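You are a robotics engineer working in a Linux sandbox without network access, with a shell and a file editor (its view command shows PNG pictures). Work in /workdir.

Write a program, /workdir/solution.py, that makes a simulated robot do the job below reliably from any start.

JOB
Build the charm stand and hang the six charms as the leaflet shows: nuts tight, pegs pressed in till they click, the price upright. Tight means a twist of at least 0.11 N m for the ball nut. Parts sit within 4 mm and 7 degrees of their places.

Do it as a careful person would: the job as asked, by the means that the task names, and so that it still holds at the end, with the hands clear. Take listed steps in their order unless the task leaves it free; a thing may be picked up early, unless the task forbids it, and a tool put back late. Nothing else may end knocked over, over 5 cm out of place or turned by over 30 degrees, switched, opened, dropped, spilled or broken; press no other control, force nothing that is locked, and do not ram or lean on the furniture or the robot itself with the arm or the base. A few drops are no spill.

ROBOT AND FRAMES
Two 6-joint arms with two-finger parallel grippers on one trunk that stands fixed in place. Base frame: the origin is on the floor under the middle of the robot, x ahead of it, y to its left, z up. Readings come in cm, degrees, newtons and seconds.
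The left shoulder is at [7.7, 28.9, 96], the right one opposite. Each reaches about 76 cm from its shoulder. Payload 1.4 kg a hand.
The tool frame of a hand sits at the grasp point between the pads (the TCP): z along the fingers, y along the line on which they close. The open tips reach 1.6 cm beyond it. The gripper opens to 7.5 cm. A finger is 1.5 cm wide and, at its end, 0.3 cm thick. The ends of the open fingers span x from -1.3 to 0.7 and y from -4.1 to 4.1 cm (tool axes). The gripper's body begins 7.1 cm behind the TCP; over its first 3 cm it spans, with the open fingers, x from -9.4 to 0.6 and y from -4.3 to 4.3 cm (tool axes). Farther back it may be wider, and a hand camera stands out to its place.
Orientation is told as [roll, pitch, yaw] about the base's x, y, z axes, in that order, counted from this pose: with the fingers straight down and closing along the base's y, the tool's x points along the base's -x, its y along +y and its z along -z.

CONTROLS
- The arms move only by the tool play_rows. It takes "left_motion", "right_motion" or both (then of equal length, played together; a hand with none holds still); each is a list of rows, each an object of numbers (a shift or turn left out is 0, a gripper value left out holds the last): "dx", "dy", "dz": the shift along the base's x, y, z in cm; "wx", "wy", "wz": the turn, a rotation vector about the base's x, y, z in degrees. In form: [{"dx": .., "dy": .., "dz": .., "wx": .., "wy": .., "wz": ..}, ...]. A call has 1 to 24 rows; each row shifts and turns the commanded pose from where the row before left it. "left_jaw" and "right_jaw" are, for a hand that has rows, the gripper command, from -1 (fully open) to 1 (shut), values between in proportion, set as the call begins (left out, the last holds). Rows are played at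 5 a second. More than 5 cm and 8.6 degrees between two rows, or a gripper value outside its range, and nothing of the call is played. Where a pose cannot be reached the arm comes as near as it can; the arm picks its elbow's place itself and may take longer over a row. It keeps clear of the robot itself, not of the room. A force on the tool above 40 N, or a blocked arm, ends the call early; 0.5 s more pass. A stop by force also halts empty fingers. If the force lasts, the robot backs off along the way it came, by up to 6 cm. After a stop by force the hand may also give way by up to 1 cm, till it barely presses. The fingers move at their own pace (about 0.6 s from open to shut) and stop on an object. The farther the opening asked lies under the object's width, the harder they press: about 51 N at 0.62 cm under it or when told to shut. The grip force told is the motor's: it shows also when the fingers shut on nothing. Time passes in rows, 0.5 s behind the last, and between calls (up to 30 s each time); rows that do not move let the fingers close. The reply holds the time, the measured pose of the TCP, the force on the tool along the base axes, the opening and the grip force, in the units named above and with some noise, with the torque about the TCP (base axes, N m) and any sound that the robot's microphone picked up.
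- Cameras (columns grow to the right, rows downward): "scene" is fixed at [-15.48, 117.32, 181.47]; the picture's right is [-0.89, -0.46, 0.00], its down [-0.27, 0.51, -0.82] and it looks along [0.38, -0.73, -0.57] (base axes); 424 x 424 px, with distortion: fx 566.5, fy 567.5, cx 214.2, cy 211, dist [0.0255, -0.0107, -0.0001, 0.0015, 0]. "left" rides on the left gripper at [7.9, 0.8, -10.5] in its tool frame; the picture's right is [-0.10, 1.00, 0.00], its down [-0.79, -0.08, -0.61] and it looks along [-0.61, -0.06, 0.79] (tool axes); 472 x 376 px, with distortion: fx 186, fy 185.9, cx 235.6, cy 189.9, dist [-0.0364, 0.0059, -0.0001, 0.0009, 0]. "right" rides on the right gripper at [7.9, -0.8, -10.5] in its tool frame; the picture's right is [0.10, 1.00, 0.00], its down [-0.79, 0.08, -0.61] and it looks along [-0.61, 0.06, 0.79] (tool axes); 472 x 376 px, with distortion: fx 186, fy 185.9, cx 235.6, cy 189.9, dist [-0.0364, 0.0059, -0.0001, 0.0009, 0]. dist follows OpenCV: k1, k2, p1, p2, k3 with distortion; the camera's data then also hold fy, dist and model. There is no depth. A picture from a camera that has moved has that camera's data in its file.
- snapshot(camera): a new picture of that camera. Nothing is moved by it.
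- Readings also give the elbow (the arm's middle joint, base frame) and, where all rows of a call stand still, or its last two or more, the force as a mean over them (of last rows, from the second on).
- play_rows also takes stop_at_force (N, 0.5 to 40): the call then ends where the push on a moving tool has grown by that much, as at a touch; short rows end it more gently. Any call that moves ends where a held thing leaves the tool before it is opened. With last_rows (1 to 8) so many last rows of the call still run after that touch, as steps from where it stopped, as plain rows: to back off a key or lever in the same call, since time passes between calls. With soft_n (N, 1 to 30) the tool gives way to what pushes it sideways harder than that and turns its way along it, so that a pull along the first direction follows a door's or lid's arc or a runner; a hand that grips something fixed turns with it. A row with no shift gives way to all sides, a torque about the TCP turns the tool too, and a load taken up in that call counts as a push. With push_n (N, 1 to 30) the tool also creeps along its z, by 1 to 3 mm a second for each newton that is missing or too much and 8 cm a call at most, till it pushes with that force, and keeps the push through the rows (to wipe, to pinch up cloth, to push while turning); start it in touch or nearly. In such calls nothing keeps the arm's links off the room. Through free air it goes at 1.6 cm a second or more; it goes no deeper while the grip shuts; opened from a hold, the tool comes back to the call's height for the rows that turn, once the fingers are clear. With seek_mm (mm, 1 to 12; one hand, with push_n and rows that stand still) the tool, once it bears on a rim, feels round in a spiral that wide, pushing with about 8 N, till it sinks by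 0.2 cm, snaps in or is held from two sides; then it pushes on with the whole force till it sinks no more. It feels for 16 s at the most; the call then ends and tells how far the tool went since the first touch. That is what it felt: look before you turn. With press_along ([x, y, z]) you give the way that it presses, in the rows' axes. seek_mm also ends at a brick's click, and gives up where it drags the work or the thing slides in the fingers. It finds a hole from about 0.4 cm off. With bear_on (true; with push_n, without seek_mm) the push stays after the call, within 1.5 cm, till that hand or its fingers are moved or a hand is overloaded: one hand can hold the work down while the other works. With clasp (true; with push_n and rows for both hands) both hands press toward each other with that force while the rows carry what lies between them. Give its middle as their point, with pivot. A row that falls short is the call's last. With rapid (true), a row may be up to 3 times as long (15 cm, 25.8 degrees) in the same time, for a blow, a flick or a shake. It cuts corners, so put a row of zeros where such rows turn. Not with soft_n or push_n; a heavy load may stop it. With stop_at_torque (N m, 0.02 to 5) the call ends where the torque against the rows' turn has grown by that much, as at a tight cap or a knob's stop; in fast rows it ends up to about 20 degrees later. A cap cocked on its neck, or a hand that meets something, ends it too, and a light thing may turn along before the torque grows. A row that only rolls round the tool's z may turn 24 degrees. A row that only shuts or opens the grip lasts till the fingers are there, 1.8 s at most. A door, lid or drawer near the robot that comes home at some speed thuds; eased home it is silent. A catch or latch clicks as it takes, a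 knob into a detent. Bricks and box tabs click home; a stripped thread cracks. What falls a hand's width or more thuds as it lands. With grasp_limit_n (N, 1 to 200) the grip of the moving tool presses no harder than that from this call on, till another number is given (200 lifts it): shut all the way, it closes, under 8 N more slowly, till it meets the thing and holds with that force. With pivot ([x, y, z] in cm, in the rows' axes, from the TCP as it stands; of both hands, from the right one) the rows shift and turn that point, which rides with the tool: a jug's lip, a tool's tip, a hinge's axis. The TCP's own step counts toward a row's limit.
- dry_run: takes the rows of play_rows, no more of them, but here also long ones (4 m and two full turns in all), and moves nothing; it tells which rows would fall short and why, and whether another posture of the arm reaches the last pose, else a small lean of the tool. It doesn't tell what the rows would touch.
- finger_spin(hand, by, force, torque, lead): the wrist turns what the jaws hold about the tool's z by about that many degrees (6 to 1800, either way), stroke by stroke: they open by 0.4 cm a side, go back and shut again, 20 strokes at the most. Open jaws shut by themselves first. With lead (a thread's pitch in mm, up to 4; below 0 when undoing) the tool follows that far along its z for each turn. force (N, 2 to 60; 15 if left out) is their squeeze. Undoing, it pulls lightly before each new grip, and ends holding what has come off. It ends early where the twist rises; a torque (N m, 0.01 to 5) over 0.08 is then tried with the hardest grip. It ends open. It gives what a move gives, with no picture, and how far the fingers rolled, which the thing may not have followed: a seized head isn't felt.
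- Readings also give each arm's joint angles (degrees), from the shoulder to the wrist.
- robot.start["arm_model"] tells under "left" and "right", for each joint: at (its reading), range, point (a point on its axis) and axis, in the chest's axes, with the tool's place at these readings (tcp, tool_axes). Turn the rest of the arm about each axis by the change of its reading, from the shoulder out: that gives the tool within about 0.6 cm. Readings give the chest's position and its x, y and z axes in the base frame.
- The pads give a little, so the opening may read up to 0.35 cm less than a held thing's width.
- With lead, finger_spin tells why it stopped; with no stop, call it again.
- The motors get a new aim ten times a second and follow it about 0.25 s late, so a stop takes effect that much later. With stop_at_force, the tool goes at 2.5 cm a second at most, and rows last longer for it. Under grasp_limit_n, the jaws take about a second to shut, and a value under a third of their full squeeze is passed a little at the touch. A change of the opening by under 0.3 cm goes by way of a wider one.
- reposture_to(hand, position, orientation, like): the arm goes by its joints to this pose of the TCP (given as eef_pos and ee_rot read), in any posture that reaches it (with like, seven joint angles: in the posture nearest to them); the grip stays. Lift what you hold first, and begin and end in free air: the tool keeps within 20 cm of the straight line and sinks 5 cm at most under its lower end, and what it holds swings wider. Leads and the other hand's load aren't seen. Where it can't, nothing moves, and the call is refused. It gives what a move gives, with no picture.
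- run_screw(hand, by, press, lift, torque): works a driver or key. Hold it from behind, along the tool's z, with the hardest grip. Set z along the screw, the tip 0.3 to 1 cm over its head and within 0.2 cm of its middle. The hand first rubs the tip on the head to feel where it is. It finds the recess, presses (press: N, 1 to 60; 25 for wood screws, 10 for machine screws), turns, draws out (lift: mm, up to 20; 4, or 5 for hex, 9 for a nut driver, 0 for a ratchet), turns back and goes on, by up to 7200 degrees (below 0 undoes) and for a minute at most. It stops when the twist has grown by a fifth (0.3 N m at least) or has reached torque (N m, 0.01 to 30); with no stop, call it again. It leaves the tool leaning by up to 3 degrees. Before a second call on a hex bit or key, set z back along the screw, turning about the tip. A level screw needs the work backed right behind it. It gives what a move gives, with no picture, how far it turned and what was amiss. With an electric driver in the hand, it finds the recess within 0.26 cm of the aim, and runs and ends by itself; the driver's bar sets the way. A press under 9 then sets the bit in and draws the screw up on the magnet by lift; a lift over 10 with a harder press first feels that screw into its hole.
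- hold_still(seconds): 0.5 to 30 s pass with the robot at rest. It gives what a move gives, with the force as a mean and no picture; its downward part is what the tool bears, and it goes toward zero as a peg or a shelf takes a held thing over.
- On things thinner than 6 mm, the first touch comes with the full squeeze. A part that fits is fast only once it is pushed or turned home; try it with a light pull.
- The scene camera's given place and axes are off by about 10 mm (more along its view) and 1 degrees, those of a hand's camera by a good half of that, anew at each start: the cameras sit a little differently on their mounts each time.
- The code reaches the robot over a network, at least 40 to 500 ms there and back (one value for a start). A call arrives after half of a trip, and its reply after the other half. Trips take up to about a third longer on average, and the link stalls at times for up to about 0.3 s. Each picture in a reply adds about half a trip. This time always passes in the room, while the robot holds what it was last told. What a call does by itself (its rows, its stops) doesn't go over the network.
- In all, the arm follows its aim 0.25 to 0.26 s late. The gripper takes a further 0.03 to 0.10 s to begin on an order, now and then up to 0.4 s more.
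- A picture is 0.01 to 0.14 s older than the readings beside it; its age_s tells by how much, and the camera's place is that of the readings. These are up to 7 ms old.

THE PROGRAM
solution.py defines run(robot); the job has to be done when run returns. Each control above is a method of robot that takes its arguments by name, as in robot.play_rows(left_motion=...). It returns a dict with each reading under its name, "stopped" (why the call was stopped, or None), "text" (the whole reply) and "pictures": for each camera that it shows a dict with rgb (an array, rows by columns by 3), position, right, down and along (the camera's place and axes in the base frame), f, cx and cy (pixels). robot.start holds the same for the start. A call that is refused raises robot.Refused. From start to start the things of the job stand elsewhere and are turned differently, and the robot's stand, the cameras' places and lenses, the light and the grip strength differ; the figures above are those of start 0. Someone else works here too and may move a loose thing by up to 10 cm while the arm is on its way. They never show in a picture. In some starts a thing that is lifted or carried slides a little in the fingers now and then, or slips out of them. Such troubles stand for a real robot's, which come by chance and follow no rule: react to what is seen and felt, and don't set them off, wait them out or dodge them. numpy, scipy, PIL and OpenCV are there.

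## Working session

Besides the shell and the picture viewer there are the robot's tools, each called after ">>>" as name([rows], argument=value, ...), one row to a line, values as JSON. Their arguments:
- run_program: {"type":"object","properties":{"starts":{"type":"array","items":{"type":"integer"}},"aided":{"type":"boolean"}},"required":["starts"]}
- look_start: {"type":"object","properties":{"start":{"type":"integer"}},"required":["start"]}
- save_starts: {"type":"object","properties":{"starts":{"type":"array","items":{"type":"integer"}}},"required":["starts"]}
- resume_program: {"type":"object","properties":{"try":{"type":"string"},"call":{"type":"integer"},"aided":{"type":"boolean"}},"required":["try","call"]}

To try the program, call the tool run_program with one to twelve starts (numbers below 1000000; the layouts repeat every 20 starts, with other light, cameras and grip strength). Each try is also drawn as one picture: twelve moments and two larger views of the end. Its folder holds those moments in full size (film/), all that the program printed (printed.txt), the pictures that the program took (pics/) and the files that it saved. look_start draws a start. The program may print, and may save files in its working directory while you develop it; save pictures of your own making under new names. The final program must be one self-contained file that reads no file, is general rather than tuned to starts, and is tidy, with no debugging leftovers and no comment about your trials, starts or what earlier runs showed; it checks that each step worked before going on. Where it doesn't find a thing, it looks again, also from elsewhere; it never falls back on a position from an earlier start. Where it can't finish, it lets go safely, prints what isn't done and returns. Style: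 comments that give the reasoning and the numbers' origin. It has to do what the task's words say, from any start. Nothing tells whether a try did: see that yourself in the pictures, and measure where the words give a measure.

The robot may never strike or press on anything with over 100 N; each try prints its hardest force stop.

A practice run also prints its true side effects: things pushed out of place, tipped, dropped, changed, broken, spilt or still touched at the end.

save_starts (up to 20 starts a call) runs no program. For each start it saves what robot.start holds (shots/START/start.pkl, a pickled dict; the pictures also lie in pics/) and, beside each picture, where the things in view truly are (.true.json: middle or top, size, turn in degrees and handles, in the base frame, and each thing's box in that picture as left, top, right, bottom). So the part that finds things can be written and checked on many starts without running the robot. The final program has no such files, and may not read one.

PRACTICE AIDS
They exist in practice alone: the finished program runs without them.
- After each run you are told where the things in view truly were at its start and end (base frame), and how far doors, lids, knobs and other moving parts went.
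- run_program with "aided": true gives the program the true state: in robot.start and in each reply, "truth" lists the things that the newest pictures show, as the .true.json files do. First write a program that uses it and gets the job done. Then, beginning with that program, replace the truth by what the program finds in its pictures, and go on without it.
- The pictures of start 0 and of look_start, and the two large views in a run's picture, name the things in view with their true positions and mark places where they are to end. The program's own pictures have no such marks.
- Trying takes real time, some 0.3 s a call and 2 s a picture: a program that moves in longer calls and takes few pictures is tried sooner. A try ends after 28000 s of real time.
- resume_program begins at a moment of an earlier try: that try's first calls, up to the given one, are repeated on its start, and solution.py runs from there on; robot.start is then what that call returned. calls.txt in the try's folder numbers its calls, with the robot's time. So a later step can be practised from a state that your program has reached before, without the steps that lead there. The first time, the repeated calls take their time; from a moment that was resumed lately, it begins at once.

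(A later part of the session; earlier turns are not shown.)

```bash
cd /workdir && cat src/50_arms.py src/55_routes.py
```

```text
# ---------------------------------------------------------------- moving the arms
# The joints are springs with friction. So all rows are worked out as joint angles: each
# joint is told to go past its aim by as much as it will trail, and a force is asked for by
# winding up each joint by its share.

STIFFNESS = np.array([80.0, 80, 80, 10, 10, 10])  # N m per radian, from the sag under known loads
JERK = np.array([0.07, 0.15, 0.22, 0.3, 0.25, 0.18])  # the scatter of where they stop, as they stick and slip
# A motor runs ahead of its joint by a share of its windup. The first joint, which carries no
# weight, also stays behind within its gears' play. (Measured against the hand cameras' pictures.)
FLEX = np.array([0.03, 0.085, 0.03, 0.035, 0.14, 0.07])
PLAY = np.array([0.18, 0, 0, 0, 0, 0])
OPEN = 7.5


class Failed(Exception):
    """A step can't go on as it was planned."""


class NoWay(Failed):
    """A move wasn't begun."""


def trailing(hand, q):
    """How far the joints stay behind their command; friction grows with the weight that they carry."""
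    elbow, wrist, cross = np.linalg.norm((chain(hand, q)[1][2:5] - arm_base(hand))[:, :2], axis=1) - 2
    return np.array([0.5, 0.38 + 0.012 * elbow + 0.021 * wrist, 1.0, 0.65 + 0.054 * abs(cross - wrist), 0.7, 0.65])


def windup(hand, q, force, at, torque=(0, 0, 0)):
    """The joint angles that make the tool press with a force (N) at a point, and twist (N m)."""
    _, points, axes = chain(hand, q)
    return np.degrees((np.cross(axes, at - points) @ force / 100 + axes @ torque) / STIFFNESS)


def surest_step(J, error):
    """The joints' step that undoes the error best, given that each joint that moves at all adds its scatter."""
    best = np.inf, None
    for moving in itertools.product((0, 1), repeat=6):
        A = J * moving
        step = np.linalg.solve(A.T @ A + 1e-3 * np.eye(6), -A.T @ error)
        best = min(best, (norm(error + A @ step) ** 2 + norm(A * JERK) ** 2, step), key=lambda pair: pair[0])
    return best[1]


def tool_reading(reply, hand):
    R = Rotation.from_euler("xyz", reply[hand + "_ee_rot"], degrees=True).as_matrix()
    return pose(reply[hand + "_eef_pos"], R @ DOWN)


def camera_reading(picture):
    axes = np.column_stack([picture["right"], picture["down"], picture["along"]])
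    return pose(picture["position"], Rotation.from_matrix(axes).as_matrix())


class Arms(Kit):
    """The robot, with the estimate kept up to date by every reply."""

    def __init__(self, robot):
        start = robot.start
        self.mounts = {hand: inv(tool_reading(start, hand)) @ camera_reading(start["pictures"][hand]) for hand in HANDS}
        super().__init__(self.mounts)
        self.robot = robot
        self.motors, self.q, self.width, self.command = {}, {}, {}, {}
        self.opening = dict.fromkeys(HANDS, OPEN)
        self.lag = {hand: np.zeros((2, 6)) for hand in HANDS}  # what trailing() misses, going down and going up
        self.sounds = ""
        self.pictures = {}
        self.take(start)
        for hand in HANDS:
            self.resync(hand)

    def note(self, hand, T):
        self.motors[hand] = posture(hand, T)
        wound = self.command.setdefault(hand, self.motors[hand]) - self.motors[hand]
        gears = self.motors[hand] - FLEX * np.clip(wound, -2.5, 2.5)
        self.q[hand] = np.clip(self.q.get(hand, gears), gears - PLAY, gears + PLAY)
        self.read(hand, self.q[hand], self.width[hand])

    def take(self, reply):
        for hand in HANDS:
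            self.width[hand] = reply[hand + "_gripper_width"]
            self.note(hand, tool_reading(reply, hand))
        self.sounds += "".join(line for line in reply["text"].splitlines() if line.startswith("heard"))

    def resync(self, hand):
        """Rows are steps from a command that isn't told, so this sets it to where the arm is."""
        self.command[hand] = self.motors[hand]
        T = chain(hand, self.motors[hand])[0]
        angles = Rotation.from_matrix(T[:3, :3] @ DOWN).as_euler("xyz", degrees=True)
        try:
            self.take(self.robot.reposture_to(hand=hand, position=T[:3, 3].tolist(), orientation=angles.tolist()))
        except self.robot.Refused:
            pass

    def play(self, commands, still=2, openings=None, insist=False, **options):
        """Plays a list of commanded postures for each hand, one to a row, and then rows that stand still.

        Returns whether stop_at_torque ended it."""
        rows = {hand: [] for hand in commands}
        for hand, path in commands.items():
            for q in path:
                A, B = chain(hand, self.command[hand])[0], chain(hand, q)[0]
                step = np.concatenate([B[:3, 3] - A[:3, 3], rotvec(B[:3, :3] @ A[:3, :3].T)])
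                parts = int(max(norm(step[:3]) / 4.9, norm(step[3:]) / 8.5)) + 1  # the most that a row may take
                rows[hand] += [dict(zip(("dx", "dy", "dz", "wx", "wy", "wz"), (step / parts).tolist()))] * parts
                self.command[hand] = q
        count = max(map(len, rows.values())) + still
        for hand in rows:
            rows[hand] += [{"dx": 0.0}] * (count - len(rows[hand]))
        for hand, opening in (openings or {}).items():
            self.opening[hand] = opening
            options[hand + "_jaw"] = float(np.clip(1 - 2 * opening / OPEN, -1, 1))
        for first in range(0, count, 24):
            reply = self.robot.play_rows(**{hand + "_motion": rows[hand][first:first + 24] for hand in rows}, **options)
            self.take(reply)
            stopped = reply["stopped"] or ""
            short = max(map(float, re.findall(r"short by ([0-9.]+) cm", reply["text"])), default=None)
            if stopped or short is not None:
                for hand in rows:
                    self.resync(hand)
                if "torque grew" in stopped:
                    return True
                # Friction at full stretch, or a push that was asked for, also counts as a block.
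                harmless = not stopped or "blocked" in stopped
                if not (harmless and (insist or count < 5) or not stopped and short < 1 and first + 24 >= count):
                    raise Failed(stopped or "the arm falls short")
        return False

    def jaws(self, hand, opening, **options):
        self.play({hand: []}, 2, {hand: min(opening, OPEN)}, **options)

    def ease(self, *hands):
        """Takes the windup out of the joints, so that nothing jumps when the fingers let go."""
        self.play({hand: [self.q[hand] + self.lag[hand].mean(0)] for hand in hands}, 0)

    def push(self, forces, postures=None, rows=4, still=2):
        """Presses with each hand's (force, point), from the postures or else from where the arms stand."""
        commands = {}
        for hand, (force, at) in forces.items():
            q = (postures or self.q)[hand]
            extra = windup(hand, q + self.joints[hand].offset, force, at)
            extra += np.clip(extra, -1, 1) * trailing(hand, q) + self.lag[hand].mean(0)
            commands[hand] = [self.command[hand] + (q + extra - self.command[hand]) * (i + 1) / rows for i in range(rows)]
        self.play(commands, still, insist=True)

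    def aim_at(self, hand, T):
        """The readings at which the tool is truly at T, or at each of many poses."""
        return posture(hand, T @ inv(self.tools[hand].local)) - self.joints[hand].offset

    def bearing(self, hand, q):
        """The windup that carries the hand's load."""
        total = np.zeros(6)
        for thing in self.things.values():
            if thing.under(self.tools[hand]):
                middle = apply(chain(hand, q)[0] @ inv(self.tools[hand].pose) @ thing.pose, thing.shape.solids[0][1])
                total += windup(hand, q, WEIGHT.get(kind_of(thing.name), 0) * Z, middle)
        return total

    def lead(self, hand, way, pace):
        """Commands that take the arm through the postures of way, at up to pace cm a row."""
        way = np.array([self.q[hand], *way])
        lengths = []
        for a, b in zip(way, way[1:]):
            moves = np.array([jacobian(hand, q) @ (b - a) for q in (a, (a + b) / 2, b)])
            lengths.append(max(np.linalg.norm(moves[:, :3], axis=1).max(), np.linalg.norm(moves[:, 3:], axis=1).max() / 1.6))
        along = np.concatenate([[0], np.cumsum(lengths)])
        # The rows grow and shrink by 1 cm at a time, or the soft wrist would swing.
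        for n in itertools.count(1):
            strides = np.minimum(np.minimum(np.arange(n), np.arange(n)[::-1]) + min(pace, 1.4) / 2, pace)
            if strides.sum() >= along[-1] - 0.3:
                break
        stops = np.cumsum(strides) * along[-1] / strides.sum()
        path = np.column_stack([np.interp(stops, along, column) for column in way.T])
        commands, turn, side = [], way[0].copy(), np.zeros(6)
        for q in path:
            moving = np.abs(q - turn) > 0.12
            side[moving], turn[moving] = np.sign(q - turn)[moving], q[moving]
            lag = np.select([side < 0, side > 0], self.lag[hand], self.lag[hand].mean(0))
            commands.append(q + side * trailing(hand, q) + lag + self.bearing(hand, q))
        return commands, side

    def learn(self, hand, aim, side, rate):
        """Takes note of what the joints missed their aim by. Near full stretch that says nothing."""
        if self.q[hand][2] > JOINT_MIN[2] + 15:
            miss = np.clip(aim - self.q[hand], -0.6, 0.6) * np.array([side < 0, side > 0])
            self.lag[hand] = np.clip(self.lag[hand] + rate * miss, -0.45, 0.45)

    def glide(self, ways, pace=3.8, free=True, still=2, **options):
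        """Moves each hand along its list of postures. In free air, what it then misses by is learnt."""
        before = dict(self.q)
        leads = {hand: self.lead(hand, way, pace) for hand, way in ways.items()}
        self.play({hand: commands for hand, (commands, _) in leads.items()}, still, **options)
        for hand, (_, side) in leads.items():
            trace(self, hand, ways[hand][-1], len(leads[hand][0]))  #D
            if free and still:
                self.learn(hand, ways[hand][-1], side * (np.abs(self.q[hand] - before[hand]) > 1), 0.12)

    def inch(self, hand, step, brace=0.0):
        """Turns some joints by a little. The others rest midway in their friction, or that share of it to one side."""
        q, side = self.q[hand], np.sign(step)
        lag = np.select([side < 0, side > 0], self.lag[hand], self.lag[hand].mean(0))
        edge = q + lag + self.bearing(hand, q) + np.where(side, side, brace) * trailing(hand, q)
        self.play({hand: [edge + side * np.maximum(side * (self.command[hand] - edge), 0) + step]}, 1)
        trace(self, hand, q + step, 0)  #D
        if not np.any(brace):
            self.learn(hand, q + step, side, 0.3)

    def straight(self, hand, poses):
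        """Postures along the straight lines through the poses."""
        way, A = [], self.tools[hand].pose
        for B in poses:
            distance, angle = gap(A, B)
            n = max(1, math.ceil(distance / 2), math.ceil(angle / 6))
            way += [self.aim_at(hand, between(A, B, (i + 1) / n)) for i in range(n)]
            A = B
        if leeway(np.array(way)).min() < min(leeway(self.q[hand]), 0) - 1:
            raise NoWay("out of reach")
        return way

    def move(self, hand, *poses, pace=1.2, **options):
        self.glide({hand: self.straight(hand, poses)}, pace, **options)

    def picture(self, hand):
        data = self.robot.snapshot(camera=hand)["pictures"][hand]
        # The camera's place is a newer and finer reading than the last reply's.
        self.note(hand, camera_reading(data) @ inv(self.mounts[hand]))
        pic = self.pictures[hand] = Picture(data, hand)
        self.balance(pic)
        return pic
# ---------------------------------------------------------------- keeping clear


PARKED = {"left": ((28, 35, 104), -25, 28), "right": ((28, -35, 104), 25, 28)}  # TCP, heading and lean
WALL = -51.0  # the nearest that the wall may be


class Obstacles:
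    """Bodies, as (shape, pose) pairs, that stand still while others move among them."""

    def __init__(self, bodies):
        self.points = np.vstack([apply(T, shape.skin) for shape, T in bodies])
        planes = [solid[0] @ inv(T) for shape, T in bodies for solid in shape.solids]
        self.firsts = np.cumsum([0] + [len(p) for p in planes[:-1]])
        self.planes = np.vstack(planes)

    def room(self, bodies, enough=1.0):
        """The least distance to other bodies, up to enough."""
        corners = np.vstack([apply(T, shape.corners) for shape, T in bodies])
        outside = self.planes[:, :3] @ corners.T + self.planes[:, 3:]
        least = min(enough, np.maximum.reduceat(outside, self.firsts).min())
        if least <= 0:
            return least
        points = self.points[((self.points > corners.min(0) - least) & (self.points < corners.max(0) + least)).all(1)]
        for shape, T in bodies if len(points) else ():
            local = apply(inv(T), points)
            for planes, middle, radius, _ in shape.solids:
                near = local[np.einsum("ij,ij->i", local - middle, local - middle) < (radius + least) ** 2]
                if len(near):
                    least = min(least, (planes[:, :3] @ near.T + planes[:, 3:]).max(0).min())
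        return least


def bare_box(lo, hi):
    """A solid so large that only its faces matter."""
    return Shape().solid(cuboid(lo, hi), spacing=500)


class Routes(Arms):
    """Moves that keep clear of the things, of the room and of the other arm."""

    def __init__(self, robot):
        super().__init__(robot)
        self.forearm = Shape().solid(cuboid((-3, -3.2, -3.5), (FORE, 3.2, 5)), spacing=2.5)
        self.wrist = Shape().solid(cuboid((-3.3, -3.3, -10), (9, 3.3, 3.3)), spacing=2.0)
        self.busy = set()  # the empty hands that have to stay where they are
        self.exits = {}    # for a hand that is close in among things, the shift that gets it out
        self.fixed = []
        self.furnish(np.eye(4), WALL)

    def furnish(self, room, wall):
        """Enters the table, and the wall at its right end, in the room's frame."""
        self.fixed[:2] = [(bare_box((20, -150, 0), (150, 150, TABLE)), room), (bare_box((-50, -150, 0), (150, wall, 200)), room)]

    def gripper(self, hand, T, width):
        fingers = [(finger.shape, T @ pose(s * width / 2 * Y)) for s, finger in zip((1, -1), self.fingers[hand])]
        return [(self.tools[hand].shape, T)] + fingers

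    def arm(self, hand, q, width):
        """The bodies from the forearm to the fingers at the readings q."""
        T, points, axes = chain(hand, q + self.joints[hand].offset)
        along, up = unit(points[3] - points[2]), unit(points[3] - points[4])
        return [(self.forearm, pose(points[2], np.column_stack([along, axes[2], np.cross(along, axes[2])]))),
                (self.wrist, pose(points[3], np.column_stack([np.cross(axes[2], up), axes[2], up]))),
                *self.gripper(hand, T @ self.tools[hand].local, width)]

    def load(self, hand):
        return [thing for thing in self.things.values() if thing.under(self.tools[hand])]

    def obstacles(self, hands, but=()):
        """Everything but these hands, what they carry and the things but."""
        moving = [self.tools[hand] for hand in hands] + list(but)
        bodies = [(thing.shape, thing.pose) for thing in self.things.values() if not any(map(thing.under, moving))]
        for hand in set(HANDS) - set(hands):
            bodies += self.arm(hand, self.q[hand], self.width[hand])
        return Obstacles(self.fixed + bodies)

    def route(self, hand, goal, width, scatter=0):
        """The shortest free way to a posture, over places above and behind its two ends and scattered round them."""
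        obstacles = self.obstacles([hand])
        other = Obstacles(self.arm(OTHER[hand], self.q[OTHER[hand]], self.width[OTHER[hand]]))
        load = [(thing.shape, inv(self.tools[hand].pose) @ thing.pose) for thing in self.load(hand)]

        def room(q, enough):
            """The room to the things and to the other arm."""
            bodies = self.arm(hand, q, width)
            carried = [(shape, bodies[2][1] @ T) for shape, T in load]
            return np.array([obstacles.room(bodies + carried, enough), other.room(bodies, enough + 1.5)])

        def length(a, b):
            """About how far the fastest part of the hand goes."""
            move = jacobian(hand, (a + b) / 2) @ (b - a)
            return norm(move[:3]) + 0.25 * norm(move[3:]) + 0.1 * norm(b - a) + 1e-3

        def free(a, b):
            # The arm strays by up to a cm on the way, and the robot holds back a row that comes
            # near its other arm. Next to the ends, less room than that calls for has to do.
            total, done = length(a, b), 0.0
            first, last = room(a, 2.0), room(b, 2.0)
            while done < total:
                needed = np.minimum(first + 0.07 * done, last + 0.07 * (total - done)) - 0.3
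                spare = (room(a + (b - a) * done / total, 6.0) - np.clip(needed, np.minimum(first, last) / 2 - 0.05, [1.7, 3.2])).min()
                if spare < 0:
                    return False
                done += max(spare, 1.0)
            return True

        nodes = [self.q[hand], goal]
        if free(*nodes):
            return [goal]
        for q in nodes[:2] + [(nodes[0] + goal) / 2]:
            T = self.arm(hand, q, width)[2][1]
            home = unit((arm_base(hand) - T[:3, 3]) * [1, 1, 0])
            for shift in [back + up * Z for back in (0 * Z, -4 * T[:3, 2], -10 * T[:3, 2], 9 * home, 18 * home) for up in (0, 4, 9, 17)][1:]:
                nodes.append(self.aim_at(hand, shifted(T, shift)))
            nodes += [q + step for step in self.random.normal(size=(scatter, 6)) * [8, 8, 12, 15, 12, 20] - [0, 8, 0, 0, 0, 0]]
        nodes += list(self.random.uniform([-10, -20, 70, 0, 60, -90], [40, 30, 120, 70, 120, 90], (12, 6)))
        least = np.min([[1.0, 2.0], room(nodes[0], 2.0), room(goal, 2.0)], 0)
        nodes = nodes[:2] + [q for q in nodes[2:] if leeway(q) > 0 and (room(q, 2.0) > least).all()]
        costs = np.zeros((len(nodes), len(nodes)))
        for i, j in itertools.combinations(range(len(nodes)), 2):
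            costs[i, j] = costs[j, i] = length(nodes[i], nodes[j]) + 3
        checked = set()
        for _ in range(400):
            towards = dijkstra(costs, indices=1, return_predecessors=True)[1]
            if towards[0] < 0:
                break
            way = [0]
            while way[-1] != 1:
                way.append(towards[way[-1]])
            for i, j in zip(way, way[1:]):
                if (i, j) not in checked and not free(nodes[i], nodes[j]):
                    costs[i, j] = costs[j, i] = 0
                    break
                checked.add((i, j))
            else:
                return [nodes[i] for i in way[1:]]
        if not scatter:
            return self.route(hand, goal, width, 25)
        raise NoWay("no free way")

    def park(self, hand):
        if gap(self.tools[hand].pose, tool(*PARKED[hand]))[0] > 4:
            self.glide({hand: self.route(hand, self.aim_at(hand, tool(*PARKED[hand])), self.width[hand])})

    def travel(self, hand, T, opening=None):
        """Takes a hand to T through free air; an empty hand that is in the way makes room."""
        goal, other, width = self.aim_at(hand, T), OTHER[hand], max(self.width[hand], opening or 0)
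        if leeway(goal) < 0:
            raise NoWay("out of reach")
        if not self.load(other) and other not in self.busy:
            idle = Obstacles(self.arm(other, self.q[other], OPEN))
            if any(idle.room(self.arm(hand, goal + share * (self.q[hand] - goal), OPEN), 5) < 5 for share in np.arange(0, 0.9, 0.2)):
                self.park(other)
        way = self.route(hand, goal, width)
        self.exits.pop(hand, None)
        self.glide({hand: way}, openings={hand: opening} if opening else None)
        if gap(self.tools[hand].pose, T)[0] > 1.5:
            self.resync(hand)
            self.glide({hand: [goal]}, 1.2)
```

```bash
cd /workdir && cat src/60_grips.py src/65_looking.py
```

```text
# ---------------------------------------------------------------- choosing grips
# The stand is near the end of the arms' reach, so a grip that lifts a part often can't fit
# it. All grips are tried at both ends, and where none does for both, the part changes hands.

Grip = namedtuple("Grip", "pose width cost")               # the tool's pose in the part's frame
Hold = namedtuple("Hold", "cost hand grip turn approach")  # a grip on the part, turned in itself
GAP = 2.0    # the fingers come and go this much wider than the part
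ASKEW_GAP = 3.5
APPROACH = 4.0
LIFT = 3.5 * Z  # frees every part from its rack


def grips_at(point, axis, width, cost=0.0, depths=(0.0,)):
    """All grips that close along an axis, with the point that far beyond the middle of the pads."""
    for y, z, depth in itertools.product((axis, -axis), circle(axis, 36)[0], depths):
        R = np.column_stack([np.cross(y, z), y, z])
        yield Grip(pose(point - R @ [-0.35 + 0.45 * depth, 0, depth], R), width, cost + 0.5 * depth)


def spins(axis, count):
    return np.array([pose(R=rot(axis * 360 * i / count)) for i in range(count)])


# Where each kind of part may be held: point, closing axis, width, cost and depths. From the front the
# header is held by its upper rear and lower front edge, so that the lower finger slopes up over the pegs.
GRIP_PLACES = {
    "post": [((0, 0, z), Y, 1.8, cost, (0.0, 0.8)) for z, cost in ((4, 0), (5.5, 0), (7.5, 0.2), (11.7, 0.6))],
    "rail": [((0, y, 1.6), X, 1.8, abs(y) / 8, (0.6,)) for y in (0, 3.5, -3.5)]
    + [((0, y, 1.2), Z, RAIL_HEIGHT, abs(y) / 4) for y in (0, 2, -2)],
    "nut": [((0, 0, 1.3), Y, 2.6, 0, (1.1,))],
    "price": [((0, 0, 3.6), Y, 6.0, 0.5, (0.3,)), ((0, 0, 3.8), X, 0.5, 0, (0.6,))]
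    + [((0, y, 3.4), X, 0.5, 0.5, (0.6,)) for y in (2, -2)],
    "header": [((0, y, 3.3), X, 1.0, abs(y) / 5, (0.4,)) for y in (0, 4.6, -4.6)]
    + [((0, y, HEADER_HEIGHT / 2), rot(20 * Y) @ Z, 4.57, abs(y) / 5, (0.7,)) for y in (0, 1.5, -1.5)],
    "peg": [((-4.3, 0, 0), Y, 1.4, 0, (0.95,))],
    "charm": [((0, 0, 0), Y, 2 * RING, 0, (0.6,)), ((0, 0, -3.5), X, 0.8, 1, (0.6,))],
}
# The turns that leave a part looking the same.
SYMMETRY = {"post": spins(Z, 4), "rail": spins(Z, 1), "nut": spins(Z, 24), "price": spins(Z, 1),
            "header": spins(Z, 1), "peg": spins(X, 24), "charm": spins(Z, 2)}


def strain(spare):
    """The cost of a posture that is that near to the end of a joint's range."""
    return np.maximum(1 - spare / 25, 0) ** 2 * 3


def cheapest(starts, ends):
    """The best pair of holds with the same hand and grip, or None."""
    pairs = [(a, b) for a in starts for b in ends if a.hand == b.hand and a.grip is b.grip]
    return min(pairs, key=lambda pair: pair[0].cost + pair[1].cost, default=None)


class Grips(Routes):
    """Finds the grips that reach, and the chain of them from where a part is to where it goes."""

    def __init__(self, robot):
        super().__init__(robot)
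        self.known_grips = {}
        self.spots = np.zeros((0, 3))  # places on the table that are known to be free

    def grips(self, name):
        """The grips in which nothing but the pads touches the part."""
        shape = self[name].shape
        if shape not in self.known_grips:
            part = Obstacles([(shape, np.eye(4))])
            self.known_grips[shape] = [
                grip for place in GRIP_PLACES[kind_of(name)] for grip in grips_at(*place)
                if part.room(self.gripper("left", grip.pose, grip.width + 0.5)) > 0.12
                and part.room(self.gripper("left", grip.pose, 0)[:1]) > 0.7]
        return self.known_grips[shape]

    def holds(self, name, place, out, grips=None, hands=HANDS, dislike=None, slack=GAP, turns=None):
        """The ways to hold a part at a place and all along the shift out, the cheapest first.

        There has to be room for the fingers to open by slack."""
        grips = grips or self.grips(name)
        turns = SYMMETRY[kind_of(name)] if turns is None else turns
        others = self.obstacles(HANDS, [self[name]])
        part = Obstacles([(self[name].shape, place)])
        poses = (place @ turns)[None] @ np.array([grip.pose for grip in grips])[:, None]
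        corners = np.vstack([apply(T, shape.corners) for shape, T in self.gripper("left", np.eye(4), 3)])
        above = (poses[..., 2, :3] @ corners.T).min(-1) + poses[..., 2, 3] > TABLE
        found = []
        for hand in hands:
            spare = np.minimum(leeway(self.aim_at(hand, poses)), leeway(self.aim_at(hand, pose(out) @ poses)))
            costs = strain(spare) + (dislike(hand, poses) if dislike else 0)
            costs[(spare < 5) | ~above] = np.inf
            for grip, row, cost in zip(grips, poses, costs):
                for i in np.argsort(cost)[:min(np.isfinite(cost).sum(), 10)]:
                    room, approach = self.way_in(hand, row[i], grip.width, slack, out, others, part)
                    if room > 0.2:
                        found.append(Hold(cost[i] + grip.cost + 4 * (1 - room) ** 2, hand, grip, turns[i], approach))
                        break
        return sorted(found, key=lambda hold: hold.cost)

    def starts(self, name):
        """The holds in which a part can be picked up.

        If the header is too far off for any, a hand that comes askew may do: the rack turns as the fingers shut."""
        place = self[name].pose
        found = self.holds(name, place, LIFT)
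        for angle in (7, 12, 17, 22) if name == "header" and self[name].parent else ():
            for y in (4.6, -4.6) if not found else ():
                turns = np.array([turned(np.eye(4), s * angle * Z, y * Y) for s in (1, -1)])
                grips = [grip for grip in self.grips(name) if grip.width == 1 and abs(grip.pose[1, 3] - y) < 1]
                found += self.holds(name, place, LIFT, grips, slack=ASKEW_GAP, turns=turns)
        return found

    def way_in(self, hand, T, width, slack, out, others, part):
        """The room that the open hand has at T, and the best shift by which to come and go."""
        opening = min(width + slack, OPEN)
        room = others.room(self.arm(hand, self.aim_at(hand, T), opening))
        if room > 0.2:
            room = min(room, others.room(self.gripper(hand, shifted(T, out), width)))
        if room > 0.2:
            for approach in (-T[:3, 2], unit(unit(out) - T[:3, 2]), unit(out)):
                approach = APPROACH * unit(approach - (approach @ T[:3, 1]) * T[:3, 1])
                steps = [self.gripper(hand, shifted(T, share * approach), opening) for share in (0.4, 1)]
                if norm(approach) > 1 and leeway(self.aim_at(hand, shifted(T, approach))) > 3 and all(
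                        others.room(step) > room - 0.1 and part.room(step) > 0.2 * slack for step in steps):
                    return room, approach
        return 0, None

    def meeting(self, name, giver, given, taken):
        """Where in the air the other hand can take the part over with the grip taken, or None."""
        taker = OTHER[giver]

        def there_and_back(hand, grip):
            return [self.gripper(hand, grip.pose @ pose(-back * Z), min(grip.width + GAP, OPEN)) for back in (0, 1.5, APPROACH)]

        for hand, still, other in ((giver, given, taken), (taker, taken, given)):
            holding = Obstacles(self.gripper(hand, still.pose, still.width))
            part = Obstacles([(self[name].shape, np.eye(4))])
            if any(holding.room(step) < 0.6 or part.room(step) < 0.4 for step in there_and_back(OTHER[hand], other)):
                return None
        places = np.tile(np.eye(4), (2500, 1, 1))
        places[:, :3, :3] = Rotation.random(len(places), random_state=self.random).as_matrix()
        places[:, :3, 3] = self.random.uniform([34, -12, 86], [52, 12, 108], (len(places), 3))
        places = places @ pose(-given.pose[:3, 3])
        postures = [self.aim_at(hand, places @ grip.pose @ pose(-back * Z))
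                    for back in (0, APPROACH) for hand, grip in ((giver, given), (taker, taken))]
        spare = np.min([leeway(q) for q in postures], 0)
        others = self.obstacles(HANDS, [self[name]])
        for i in np.argsort(-spare)[:min((spare > 8).sum(), 12)]:
            arms = self.arm(giver, postures[0][i], given.width), self.arm(taker, postures[1][i], OPEN)
            if others.room([*arms[0], *arms[1], (self[name].shape, places[i])], 3) > 2.5 and all(
                    Obstacles(a[:2]).room(b, 3) > 2.5 for a, b in (arms, arms[::-1])):
                return places[i]
        return None

    def passes(self, name, starts, ends, most=3000):
        """The cheapest start, and a grip and place at which the other hand takes over for one of the ends."""
        pairs = sorted(((a, b) for a in starts for b in ends if a.hand != b.hand), key=lambda p: p[0].cost + p[1].cost)
        turns = SYMMETRY[kind_of(name)]
        for start, end in pairs[:most]:
            for turn in turns[::math.ceil(len(turns) / 4)]:
                taken = end.grip._replace(pose=turn @ end.grip.pose)
                place = self.meeting(name, start.hand, start.grip, taken)
                if place is not None:
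                    return start, taken, place
        return None

    def relay(self, name, starts, ends):
        """A start, and a hold and a place at which it can be set down and taken up again for one of the ends."""
        best = np.inf, None
        for spot in self.spots[self.clearance(self.spots + Z, [self[name]]) > 4]:
            place = pose(spot)
            pairs = [cheapest(holds, self.holds(name, place, LIFT, list({id(h.grip): h.grip for h in holds}.values())))
                     for holds in (starts, ends)]
            if all(pairs):
                cost = sum(hold.cost for pair in pairs for hold in pair)
                best = min(best, (cost, (*pairs[0], place)), key=lambda pair: pair[0])
        return best[1]

    def chain_of(self, name, starts, ends):
        """The hold to begin with, and the first change of grip after it with its place, if one is needed."""
        direct = cheapest(starts, ends)
        if direct:
            return direct[0], None, None
        # A nut is too small for four fingers.
        found = (self.relay if kind_of(name) == "nut" else self.passes)(name, starts, ends)
        if found:
            return found
        # There and back again, by way of any grip from which an end can be taken.
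        for i in self.random.permutation(len(self.grips(name)))[:120]:
            for hand in {OTHER[end.hand] for end in ends[:6]}:
                middle = [Hold(0, hand, self.grips(name)[i], None, None)]
                found = self.passes(name, starts, middle, 4)
                if found and self.passes(name, middle, ends, 4):
                    return found
        raise Failed("no way to hold it")
# ---------------------------------------------------------------- looking round

# Where the hands look from, as TCP, heading and lean: first from over the table's near
# edge, then to the sides and down behind the racks.
VIEWS = [("left", (30, 22, 104), -10, 25), ("right", (30, -22, 104), 5, 25),
         ("right", (32, -33, 104), -25, 18), ("left", (37, 30, 102), 5, 14),
         ("right", (36, -14, 100), 5, 16), ("left", (52, 24, 103), -5, 30), ("left", (36, 8, 102), -35, 16),
         ("right", (48, -28, 102), 0, 25), ("left", (60, 30, 100), -15, 35)]


class Looking(Grips):
    """Finds the kit and keeps up with it."""

    def __init__(self, robot):
        super().__init__(robot)
        self.seated = set()

    def accord(self, thing):
        """How well the last picture bore out a thing and what it carries; 1 if it showed too little.

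        Long edges still agree when a thing has slid along them, so the worse direction counts."""
        family = self.family(thing)
        tally = sum(part.tally for part in family)
        return min((hits / seen for seen, hits in tally.T if seen >= 6 * len(family) ** 0.5), default=1.0)

    def hits(self, things):
        return sum(thing.tally[1].sum() for thing in things)

    def strayed(self, pic, thing):
        """The new pose of a loose thing that the picture shows elsewhere, or None."""
        family, (x, y) = self.family(thing), thing.pose[:2, 3]
        nut = kind_of(thing.name) == "nut"
        places = table_grid(0.6 if nut else 1.0, (x - 12, x + 12), (y - 12, y + 12))
        places = places[self.clearance(places + Z, [thing]) > 1.0]
        headings = [0] if nut else heading(thing.pose) + np.arange(-18, 19, 6)
        T, rating = self.search(pic, [thing] + [part for part in family if part is not thing], places, headings)
        log("   strayed?", thing.name, self.accord(thing), rating, T is not None and gap(T, thing.pose))  #D
        if rating > (0.65 if nut else 0.45) and gap(T, thing.pose)[0] > 0.7:
            return flat(*T[:2, 3], heading(T))
        return None

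    def follow(self, pic, wary=False):
        """Corrects the estimate by a picture. Where that fits badly, bolder explanations are tried."""
        things, before = list(self.things.values()), self.state()

        def better(change, about):
            nonlocal before
            after, hits = self.state(), self.hits(about)
            self.restore(before)
            change()
            changed = self.state()
            self.fit(pic, things)
            if self.hits(about) > 1.1 * hits + 6:
                before = changed
                return True
            self.restore(after)
            return False

        self.fit(pic, things)
        for thing in [t for t in things if t.parent is None and self.accord(t) < (0.7 if wary else 0.4)]:
            T = self.strayed(pic, thing)
            if T is not None and better(lambda: self.put(thing.name, None, T, ON_TABLE), self.family(thing)):
                log("   MOVED", thing.name, T[:2, 3], self.accord(thing))  #D
                pass  #D
        if self.hits(things) < 0.5 * sum(thing.seen for thing in things):
            if better(lambda: self.doubt(self.tools[pic.hand], 4 * SLACK), things):
                log("   REFIT", pic.hand, self.tools[pic.hand].local[:3, 3], rotvec(self.tools[pic.hand].local))  #D
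                pass  #D

    def look(self, hand, wanted=(), wary=False):
        """Takes a picture, searches it for the wanted things and corrects the estimate by it."""
        pic = self.picture(hand)
        if hand not in self.seated and self.width[hand] > 7 and self.seat(pic):
            self.seated.add(hand)
        loose = [self[name] for name in LOOSE if name in self.things]
        if loose and self.uncertainty(loose[0], self.eyes[hand])[3:].max() > 2:
            self.aim(pic, list(self.things.values()))
        for name in wanted:
            self.discover(pic, name)
        # Pictures from nearly the same place share their errors, so some doubt has to come back.
        for thing in self.things.values():
            self.cov[thing.rows, thing.rows] += self.surprise(thing) * 0.03 ** 2
        dump(self, pic)  #D
        self.follow(pic, wary)
        show(self, pic)  #D
        return pic

    def glance(self, *hands):
        """Looks with these hands, or both; each thing's tally is then that of all the pictures."""
        tallies = []
        for hand in hands or HANDS:
            self.look(hand)
            tallies.append([thing.tally for thing in self.things.values()])
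        for thing, tally in zip(self.things.values(), np.sum(tallies, 0)):
            thing.tally = tally

    def doubt_after(self, hand, T, thing, other, points):
        """How unsure the thing's points would be against other after a look with the tool at T."""
        joints, pic = self.joints[hand], self.pictures[hand]
        things = [t for t in self.things.values() if t.under(self.root(thing)) or t.under(self.root(other))]
        joints.read(self.aim_at(hand, T))
        marks = self.marks(pic, things)
        cov = self.cov.copy()
        cov[self.tools[hand].rows, self.tools[hand].rows] += np.diag(SLACK ** 2)
        if len(marks):
            _, _, depth, _, J = self.linearise(pic, things, marks)
            owner = marks[:, 12].astype(int)
            weight = 1 / ((0.3 ** 2 + (0.02 * pic.f[0] / depth) ** 2) * (1 + np.bincount(owner)[owner] / 30))
            cov = np.linalg.solve(np.eye(len(cov)) + cov @ (J.T * weight) @ J, cov)
        joints.read(self.q[hand])
        J = np.vstack([(carry(pose(-np.asarray(point))) @ self.relative(other, thing))[:3] for point in points])
        return math.sqrt(np.trace(J @ cov @ J.T) / len(points))

    def watch(self, hand, thing, other, points):
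        """Takes a hand to where its camera tells most about the thing's points against other."""
        spots = apply(thing.pose, points)
        poses = []
        for yaw, lean, distance, aside, below in self.random.uniform([-80, 0, 14, -0.7, 0.1], [80, 75, 45, 0.7, 0.7], (1500, 5)):
            # The gripper fills the other half of the picture.
            eye = tool((0, 0, 0), yaw, lean) @ self.mounts[hand]
            eye[:3, 3] = spots.mean(0) - distance * eye[:3, :3] @ unit([aside, -below, 1])
            poses.append(eye @ inv(self.mounts[hand]))
        poses = np.array(poses)
        postures = self.aim_at(hand, poses)
        obstacles = self.obstacles([hand])
        free = (T for T, q in zip(poses, postures) if leeway(q) > 6 and obstacles.room(self.arm(hand, q, OPEN), 4) > 3.5)
        ranked = sorted(itertools.islice(free, 40), key=lambda T: self.doubt_after(hand, T, thing, other, points))
        for T in ranked[:3]:
            try:
                return self.travel(hand, T, OPEN)
            except NoWay:
                pass

    def survey(self):
        """Looks from one place after another until each loose thing has been found and seen again."""
        proof = dict.fromkeys(LOOSE, 0)
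        self.glide({hand: [self.aim_at(hand, tool(*view))] for hand, *view in VIEWS[:2]})
        for i, (hand, *view) in enumerate(VIEWS * 2):
            if i > 1:
                self.travel(hand, tool(*view))
            pic = self.look(hand, [name for name in LOOSE if name not in self.things])
            for name in [name for name in LOOSE if name in self.things and self[name].seen > 8]:
                proof[name] += 1 if self[name].agreement > 0.5 else -1 if self[name].agreement < 0.25 else 0
                if proof[name] < 1 and self[name].agreement < 0.25:
                    self.forget(name)
                    proof[name] = 0
            if "charm rack" in self.things:
                self.sort_charms(pic)
            if i > 2 and min(proof.values()) > 1:
                break
        log("survey", i, proof)  #D
        missing = [name for name in LOOSE if name not in self.things]
        if missing:
            raise Failed("not found: " + ", ".join(missing))
        self.take_stock()

    def take_stock(self):
        """Enters what isn't kit: the room, which the kit is roughly square to, and the leaflet behind the plinth."""
        room = flat(0, 0, 45 * round(np.median([heading(self[name].pose) for name in LOOSE[1:5]]) / 45), 0)
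        rack = self["charm rack"]
        self.furnish(room, min(WALL, apply(inv(room) @ rack.pose, rack.shape.corners)[:, 1].min() - 4))
        plinth = self["plinth"].pose
        if plinth[:3, 0] @ plinth[:3, 3] < 0:
            plinth = plinth @ pose(R=rot(180 * Z))
        # The leaflet leans back from 6 cm or more behind the plinth's middle.
        self.fixed.append((bare_box((0, -17, 0), (3, 17, 25)), plinth @ pose(6.5 * X, rot(15 * Y))))
        self.spots = apply(self["rail"].pose, np.outer(np.arange(-14, 15, 4), Y))
```

```bash
cd /workdir && cat src/70_handling.py src/75_fitting.py
```

```text
# ---------------------------------------------------------------- taking and passing parts

# The posts are a loose fit. Each is apt to lean sideways, lean back and rise by about this much.
WOBBLE = np.array([[0, 0, 0, 1.2, 0, 0], [0, 0, 0, 0, 2.0, 0], [0, 0, 0.15, 0, 0, 0]])
SEATED = np.array([0.03, 0.03, 0.05, 0.4, 0.4, 0.7])  # how exactly a part lies in its seat
AT_REST = {"post": np.array([0.035, 0.035, 0.03, 0.12, 0.12, 2.5]), "rail": np.array([0.05, 0.05, 0.03, 0.08, 0.4, 0.2])}


class Handling(Looking):
    """Picks parts up and passes them from hand to hand."""

    def __init__(self, robot):
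        super().__init__(robot)
        self.homes = {}  # the parts that are on the stand, and the poses that they should have there
        self.held = {}   # each hand's width round its part

    def holder(self, name):
        return next((hand for hand in HANDS if self[name].parent is self.tools[hand]), None)

    def jostle(self, thing, by):
        """Allows for a thing's having been pushed by about that much, with all that it stands on."""
        root = self.root(thing)
        if root.name in LOOSE:
            self.doubt(root, ON_TABLE * by)
        if thing.name in self.homes and thing.name != "price":
            self.sway(self.frame() if "rail" in self.homes else [thing], min(by / 0.45, 0.9))

    def frame(self):
        return [self[name] for name in self.homes if kind_of(name) in AT_REST]

    def sway(self, parts, share):
        """Renews that share of the doubt about how the posts stand. Each takes its end of the rail along."""
        for part in parts:
            self.fade(part, self.homes[part.name], math.sqrt(1 - share ** 2))
            self.doubt(part, AT_REST[kind_of(part.name)] * share)
        for post in [part for part in parts if part.name != "rail"]:
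            for wobble in WOBBLE * share:
                mode = np.zeros(len(self.cov))
                mode[post.rows] = wobble
                if "rail" in self.homes:
                    top = (carry(pose(-POST * Z)) @ wobble)[:3]
                    turn = np.degrees(np.cross(np.sign(post.local[1, 3]) * Y, top)) / (2 * POST_Y)
                    mode[self["rail"].rows] = [*top / 2, *turn + wobble[4] / 2 * Y]
                self.cov += np.outer(mode, mode)

    def rest(self):
        """Left alone, the posts stand upright on their shoulders."""
        for part in self.frame():
            self.put(part.name, part.parent, self.homes[part.name], AT_REST[kind_of(part.name)])

    def settle(self, hand, T, within, tries=3, point=(0, 0, 0)):
        """Goes to T, and again while the tool's point comes to rest too far off."""
        for _ in range(tries):
            self.move(hand, T)
            if norm(apply(self.tools[hand].pose, point) - apply(T, point)) < within:
                return

    def clasp(self, name, hand, grip):
        """Shuts the fingers on a part, which then rides on this hand."""
        self.jaws(hand, 0, grasp_limit_n=200)
        log("  clasp", name, hand, self.width[hand], "of", grip.width)  #D
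        self.jostle(self[name], 0.2)
        if not grip.width - 0.5 < self.width[hand] < grip.width + 0.5 or self.width[hand] < 0.12:
            raise Failed("the fingers missed it")
        self.held[hand] = self.width[hand]
        # The pads have squared the part and brought it to their middle.
        G = inv(self[name].pose) @ self.tools[hand].pose
        axis = grip.pose[:3, 1]
        G = turned(G, np.degrees(np.cross(G[:3, 1], axis)), G[:3, 3])
        G = shifted(G, axis * (axis @ (grip.pose[:3, 3] - G[:3, 3])))
        self.put(name, self.tools[hand], inv(G), np.zeros(6))
        self.loosen(name, 1)

    def loosen(self, name, by):
        """Allows for a held part's having slid or swivelled between the pads."""
        thing = self[name]
        A = carry(inv(thing.local)) * IN_FINGERS * by
        self.cov[thing.rows, thing.rows] += A @ A.T

    def reach_in(self, name, hand, grip, approach, slack=GAP):
        """Brings the open hand round a part, by way of a look from the shift approach."""
        def target():
            return self[name].pose @ grip.pose

        def check():
            before = target()
            self.look(hand)
            log("  CHECK", name, self[name].seen, self[name].agreement)  #D
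            if gap(before, target())[0] > 1.5:
                raise Failed("it has been moved")

        self.travel(hand, shifted(target(), approach), grip.width + slack)
        check()
        self.exits[hand] = approach
        self.move(hand, shifted(target(), 0.5 * approach))
        check()
        self.settle(hand, target(), 0.3)
        log("  at grip", (inv(target()) @ self.tools[hand].pose)[:3, 3], rotvec(inv(target()) @ self.tools[hand].pose))  #D

    def pick(self, name, hold):
        hand, grip = hold.hand, hold.grip._replace(pose=hold.turn @ hold.grip.pose)
        rack, local = self[name].parent, self[name].local
        askew = not np.isclose(SYMMETRY[kind_of(name)], hold.turn).all((1, 2)).any()
        self.reach_in(name, hand, grip, hold.approach, ASKEW_GAP if askew else GAP)
        self.clasp(name, hand, hold.grip if askew else grip)
        if askew:
            T = self[name].pose @ inv(local)
            self.put(rack.name, None, flat(*T[:2, 3], heading(T)), ON_TABLE)
        self.exits[hand] = LIFT
        self.move(hand, shifted(self.tools[hand].pose, LIFT))
        self.look(hand)
        log("  PICKED", name, self[name].seen, self[name].agreement)  #D

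    def grab(self, name, hold, force):
        """Takes hold of a post that stays in the stand."""
        self.reach_in(name, hold.hand, hold.grip._replace(pose=hold.turn @ hold.grip.pose), hold.approach)
        self.jaws(hold.hand, 0, grasp_limit_n=force)
        self.jostle(self[name], 0.3)
        if abs(self.width[hold.hand] - hold.grip.width) > 0.5:
            raise Failed("the fingers missed the post")

    def leave(self, hand, approach, slack=GAP):
        """Opens the fingers and draws them away from the stand."""
        self.ease(hand)
        self.jaws(hand, self.width[hand] + slack, grasp_limit_n=200)
        self.exits[hand] = approach
        self.move(hand, shifted(self.tools[hand].pose, approach))
        del self.exits[hand]
        self.busy.discard(hand)
        self.jostle(self["plinth"], 0.3)
        self.rest()

    def hand_over(self, name, grip, place):
        giver = self.holder(name)
        taker = OTHER[giver]
        self.travel(giver, place @ inv(self[name].local))
        self.reach_in(name, taker, grip, -APPROACH * (place @ grip.pose)[:3, 2])
        self.clasp(name, taker, grip)
        self.jaws(giver, self.width[giver] + GAP)
        self.move(giver, self.tools[giver].pose @ pose(-APPROACH * Z))
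        self.look(taker)
        self.park(giver)

    def set_down(self, name, hold, place):
        hand = hold.hand

        def above(height):
            return shifted(place @ hold.turn, height * Z) @ inv(self[name].local)

        self.travel(hand, above(2.0))
        self.look(hand)
        self.settle(hand, above(0.5), 0.2)
        self.move(hand, above(-0.2), pace=0.4, free=False)
        self.ease(hand)
        self.jaws(hand, self.width[hand] + GAP)
        self.put(name, None, flat(*self[name].pose[:2, 3], 0), [0.3, 0.3, 0, 0, 0, 0])
        self.move(hand, shifted(self.tools[hand].pose, hold.approach))
        self.look(hand)
        self.park(hand)
# ---------------------------------------------------------------- putting parts in

# Where a part goes: on which thing, its pose there, the way out and how deep it goes in.
# Each of its leading points, the tips, has a mouth: a point on some thing.
Seat = namedtuple("Seat", "base local out depth tips mouths")
HOVER = 0.5
HANG = 1.8   # how far from the rail the leaflet shows the charms
CATCH = 0.08  # about how far off its middle a chamfered hole still takes a part


class Fitting(Handling):
    """Brings a part to its seat and feels it in."""

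    def goal(self, seat):
        return self[seat.base].pose @ seat.local

    def outward(self, seat):
        return self[seat.base].pose[:3, :3] @ seat.out

    def offsets(self, name, seat):
        """From each mouth to its tip."""
        return apply(self[name].pose, seat.tips) - [apply(self[thing].pose, point) for thing, point in seat.mouths]

    def heights(self, name, seat):
        return self.offsets(name, seat) @ self.outward(seat)

    def tool_for(self, name, seat, height, aside=0):
        """The tool's pose that has the tips that far before their mouths."""
        goal = self.goal(seat)
        mouths = [apply(self[thing].pose, point) for thing, point in seat.mouths]
        shift = np.mean(mouths - apply(goal, seat.tips), axis=0) + height * self.outward(seat) + aside
        return shifted(goal, shift) @ inv(self[name].local)

    def end_holds(self, name, seat, lift=0.0, **limits):
        """The holds in which the part can be brought to within lift of its seat."""
        out = self.outward(seat)
        return self.holds(name, shifted(self.goal(seat), lift * out), (seat.depth + 1.5 - lift) * out, **limits)

    def fetch(self, name, seat, **limits):
        """Gets the part into a hand that can fit it, and returns that hold."""
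        ends = self.end_holds(name, seat, **limits)
        for _ in range(6):
            hand = self.holder(name)
            if hand:
                grip = Grip(inv(self[name].local), self.width[hand], 0)
                fitting = self.end_holds(name, seat, **{**limits, "grips": [grip], "hands": [hand]})
                if fitting:
                    self.relabel(name, inv(fitting[0].turn))
                    return fitting[0]
                starts = [Hold(0, hand, grip, np.eye(4), None)]
            else:
                starts = self.starts(name)
            start, change, place = self.chain_of(name, starts, ends)
            log("PLAN", name, start.hand, start.grip.pose[:3, 3], start.grip.pose[:3, 2], place is not None and place[:3, 3])  #D
            if not hand:
                self.pick(name, start)
            elif isinstance(change, Hold):
                self.set_down(name, change, place)
            else:
                self.hand_over(name, change, place)
        raise Failed("no grip for its place")

    def relabel(self, name, turn):
        """Counts a symmetric part as turned in itself."""
        thing, A = self[name], carry(inv(turn))
        thing.local = thing.local @ turn
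        self.cov[thing.rows] = A @ self.cov[thing.rows]
        self.cov[:, thing.rows] = self.cov[:, thing.rows] @ A.T

    def tip_motions(self, name, seat):
        """How each tip moves with each joint."""
        hand = self.holder(name)
        _, points, axes = chain(hand, self.q[hand] + self.joints[hand].offset)
        return [np.radians(np.cross(axes, tip - points)).T for tip in apply(self[name].pose, seat.tips)]

    def landing(self, name, seat, error):
        """Where the tips will meet their mouths, and how that changes with each joint.

        From above they come by the shoulder alone, which is the smoothest joint."""
        out, motions, places = self.outward(seat), [], []
        for J, offset in zip(self.tip_motions(name, seat), self.offsets(name, seat) - error):
            way = J[:, 1] if out[2] > 0.7 else out
            project = np.eye(3) - np.outer(way, out) / (way @ out)
            motions.append(project @ J)
            places.append(project @ offset)
        return np.vstack(motions), np.array(places)

    def line_up(self, name, seat, height, error, within=0.06):
        """Inches the tips in line with their mouths, and that far before them."""
        hand, out = self.holder(name), self.outward(seat)
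        # The height matters less. A degree of tilt matters as much as 0.3 mm, and more on a long part.
        weight = max(0.03, 0.006 * self[name].shape.solids[0][2])
        for attempt in range(8):
            J, places = self.landing(name, seat, error)
            high = (self.offsets(name, seat) - error) @ out - height
            log("    line", places.ravel(), high)  #D
            J = np.vstack([J, 0.3 * out @ self.tip_motions(name, seat), weight * jacobian(hand, self.q[hand])[3:]])
            tilt = weight * rotvec(self[name].pose @ inv(self.goal(seat)))
            step = surest_step(J, np.hstack([places.ravel(), 0.3 * high, tilt]))
            lined = np.linalg.norm(places, axis=1).max() < within * (1 + attempt / 6)
            if not step.any() or lined and abs(high.mean()) < 0.3 and norm(tilt) < 0.15:
                return
            self.inch(hand, step)

    def dip(self, name, seat, by):
        """Lowers the part by the shoulder, with the other joints braced against the touch."""
        hand, J = self.holder(name), np.mean(self.tip_motions(name, seat), axis=0)
        self.inch(hand, np.eye(6)[1] * by / -J[2, 1], -0.5 * np.tanh(J[2] / 0.1))

    def guesses(self, name, seat, count=500):
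        """Errors that the estimate of the tips may have, most of all along the sight of the hand that holds them."""
        thing, eye = self[name], self.eyes[self.holder(name)]
        J = np.vstack([thing.pose[:3, :3] @ (carry(pose(-np.asarray(tip))) @ self.relative(self[base], thing))[:3]
                       for tip, (base, _) in zip(seat.tips, seat.mouths)])
        errors = self.random.multivariate_normal(np.zeros(len(J)), 0.5 * J @ self.cov @ J.T, count).reshape(count, -1, 3)
        sight = unit(apply(thing.pose, seat.tips).mean(0) - eye.pose[:3, 3])
        return errors + self.random.normal(size=(count, 1, 1)) * 0.14 * sight + self.random.normal(size=(count, 1, 3)) * 0.05

    def hover(self, name, seat):
        """Brings the part to its opening, and the other hand's camera to where it sees that best."""
        hand = self.holder(name)
        self.travel(hand, self.tool_for(name, seat, 1.8))
        self.look(hand)
        self.exits[hand] = (seat.depth + 1) * self.outward(seat)
        self.watch(OTHER[hand], self[name], self[seat.base], seat.tips)
        self.look(OTHER[hand])

    def peck(self, name, seat, error):
        """Lowers the tips past their mouths. Returns which went in; unless all did, it rises again."""
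        def heights():
            return (self.offsets(name, seat) - error) @ self.outward(seat)

        # A part that sticks in the mouth looks much like one on the rim, so that gets a second nudge.
        for by in (heights().max() + 0.6, 0.5):
            self.dip(name, seat, by)
            self.jostle(self[seat.mouths[0][0]], 0.08)
            self.loosen(name, 0.2)
            self.glance()
            if not -0.42 < heights().max() < -0.15:
                break
        offsets, sunk = self.offsets(name, seat), heights() < -0.36
        if not sunk.all():
            self.dip(name, seat, -HOVER)
            self.rest()
        return sunk, offsets

    def enter(self, name, seat, probe):
        """Probes with the part until it goes into its opening, and returns the error of the estimate.

        Each miss rules out the errors with which it would have gone in, and tells the rim's height."""
        hand, out = self.holder(name), self.outward(seat)

        def apart(a, b):
            return np.linalg.norm(np.cross(a - b, out), axis=-1).max(-1)

        self.move(hand, self.tool_for(name, seat, HOVER + 0.1))
        self.glance()
        errors = self.guesses(name, seat)
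        odds, near = np.ones(len(errors)), np.exp(-0.5 * (apart(errors[:, None], errors) / CATCH) ** 2)
        for attempt in range(20):
            best = near[(near @ odds).argmax()] * odds
            error = np.tensordot(best / best.sum(), errors, 1)
            self.line_up(name, seat, HOVER, error)
            log("  lined", self.offsets(name, seat).ravel(), self.uncertainty(self[name], self[seat.base], seat.tips[0])[:3])  #D
            landing = self.landing(name, seat, error)[1] + error
            sunk, offsets = probe(name, seat, error)
            log("PECK", name, attempt, sunk, error.ravel(), offsets.ravel(), truth(name.split()[0])[:2])  #D
            if sunk.all():
                return error.mean(0)
            caught = np.exp(-0.5 * (np.linalg.norm(np.cross(landing - errors, out), axis=-1) / CATCH) ** 2)
            odds *= np.where(sunk, caught + 0.05, 1 - 0.8 * caught).prod(1)
            odds *= np.exp(-0.5 * (((offsets - errors) @ out)[:, ~sunk].min(1) / (0.06 * (1 + attempt))) ** 2) + 0.01
        raise Failed("it doesn't go in")

    def let_go(self, name, seat, hold, slack=GAP, short=0.0):
        """Leaves the part that far short of its seat, and draws the hand away."""
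        self.homes[name] = seat.local
        self.put(name, self[seat.base], shifted(seat.local, short * seat.out), SEATED)
        self.leave(hold.hand, hold.approach, slack)
        self.doubt(self[name], np.r_[np.abs(seat.out) * 0.3, 0, 0, 0])
        self.glance()
        log("PLACED", name, self[name].seen, self[name].agreement, (inv(seat.local) @ self[name].local)[:3, 3], rotvec(inv(seat.local) @ self[name].local), truth(name.split()[0])[:2], truth("plinth"))  #D
        self.rest()

    def sink(self, name, seat, hold, error):
        """Lowers a part that has entered, with a light push at the end."""
        self.move(hold.hand, self.tool_for(name, seat, -seat.depth, error), pace=0.5, free=False)
        self.push({hold.hand: (-3 * self.outward(seat), apply(self[name].pose, seat.tips).mean(0))})
        self.let_go(name, seat, hold)

    def install(self, name, seat):
        hold = self.fetch(name, seat)
        self.hover(name, seat)
        self.sink(name, seat, hold, self.enter(name, seat, self.peck))

    def bridge(self, name, seat):
        """Both studs are seldom met at once, so the rail is tilted and goes on one after the other."""
        hold = self.fetch(name, seat)
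        order = (0, 1) if hold.hand == "right" else (1, 0)
        tilt = turned(seat.local, (order[0] - order[1]) * 2.8 * X, seat.local[:3, 3])  # by 1.4 cm over its length
        ends = [seat._replace(local=tilt, tips=[seat.tips[k]], mouths=[seat.mouths[k]]) for k in order]
        self.hover(name, ends[0])
        self.enter(name, ends[0], self.peck)
        # The first post now leans wherever the rail goes.
        post = ends[0].mouths[0][0]
        home = self.homes.pop(post)
        try:
            self.doubt(self[post], 1.5 * WOBBLE.sum(0))
            self.watch(OTHER[hold.hand], self[name], self[seat.base], ends[1].tips)
            error = self.enter(name, ends[1], self.peck)
        finally:
            self.homes[post] = home
        self.rest()
        self.sink(name, seat, hold, error)


def post_seat(side):
    hole = (POST_X, side * POST_Y, PLINTH_TOP)
    return Seat("plinth", pose(hole), Z, TENON, [-TENON * Z], [("plinth", hole)])


def rail_seat(left, right):
    return Seat("plinth", pose((POST_X, 0, PLINTH_TOP + POST)), Z, STUD, [POST_Y * Y, -POST_Y * Y],
                [(post, (POST + STUD) * Z) for post in (left, right)])


def nut_seat(side):
    stud = (0, side * POST_Y, STUD)
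    return Seat("rail", pose((0, side * POST_Y, RAIL_HEIGHT)), Z, STUD - RAIL_HEIGHT, [0 * Z], [("rail", stud)])


def price_seat():
    return Seat("plinth", pose((SLOT_X, 0, PLINTH_TOP - SLOT_DEPTH)), Z, SLOT_DEPTH, [3 * Y, -3 * Y],
                [("plinth", (SLOT_X, y, PLINTH_TOP)) for y in (3, -3)])


def peg_seat(i):
    hole = (-0.9, peg_y(i), PEG_Z)
    return Seat("rail", pose(hole), -X, PIN, [PIN * X], [("rail", hole)])


def charm_seat(i):
    """The ring round the middle of its peg; its mouth is the peg's head."""
    return Seat("rail", pose((-0.9 - HANG, peg_y(i), PEG_Z)), -X, -PEG_END - HANG, [0 * X],
                [("rail", (-0.9 + PEG_END, peg_y(i), PEG_Z))])


def header_seat():
    return Seat("rail", pose(RAIL_HEIGHT * Z), Z, DOWEL, [(0, y, -DOWEL) for y in (DOWEL_Y, -DOWEL_Y)],
                [("rail", (0, y, RAIL_HEIGHT)) for y in (DOWEL_Y, -DOWEL_Y)])
```

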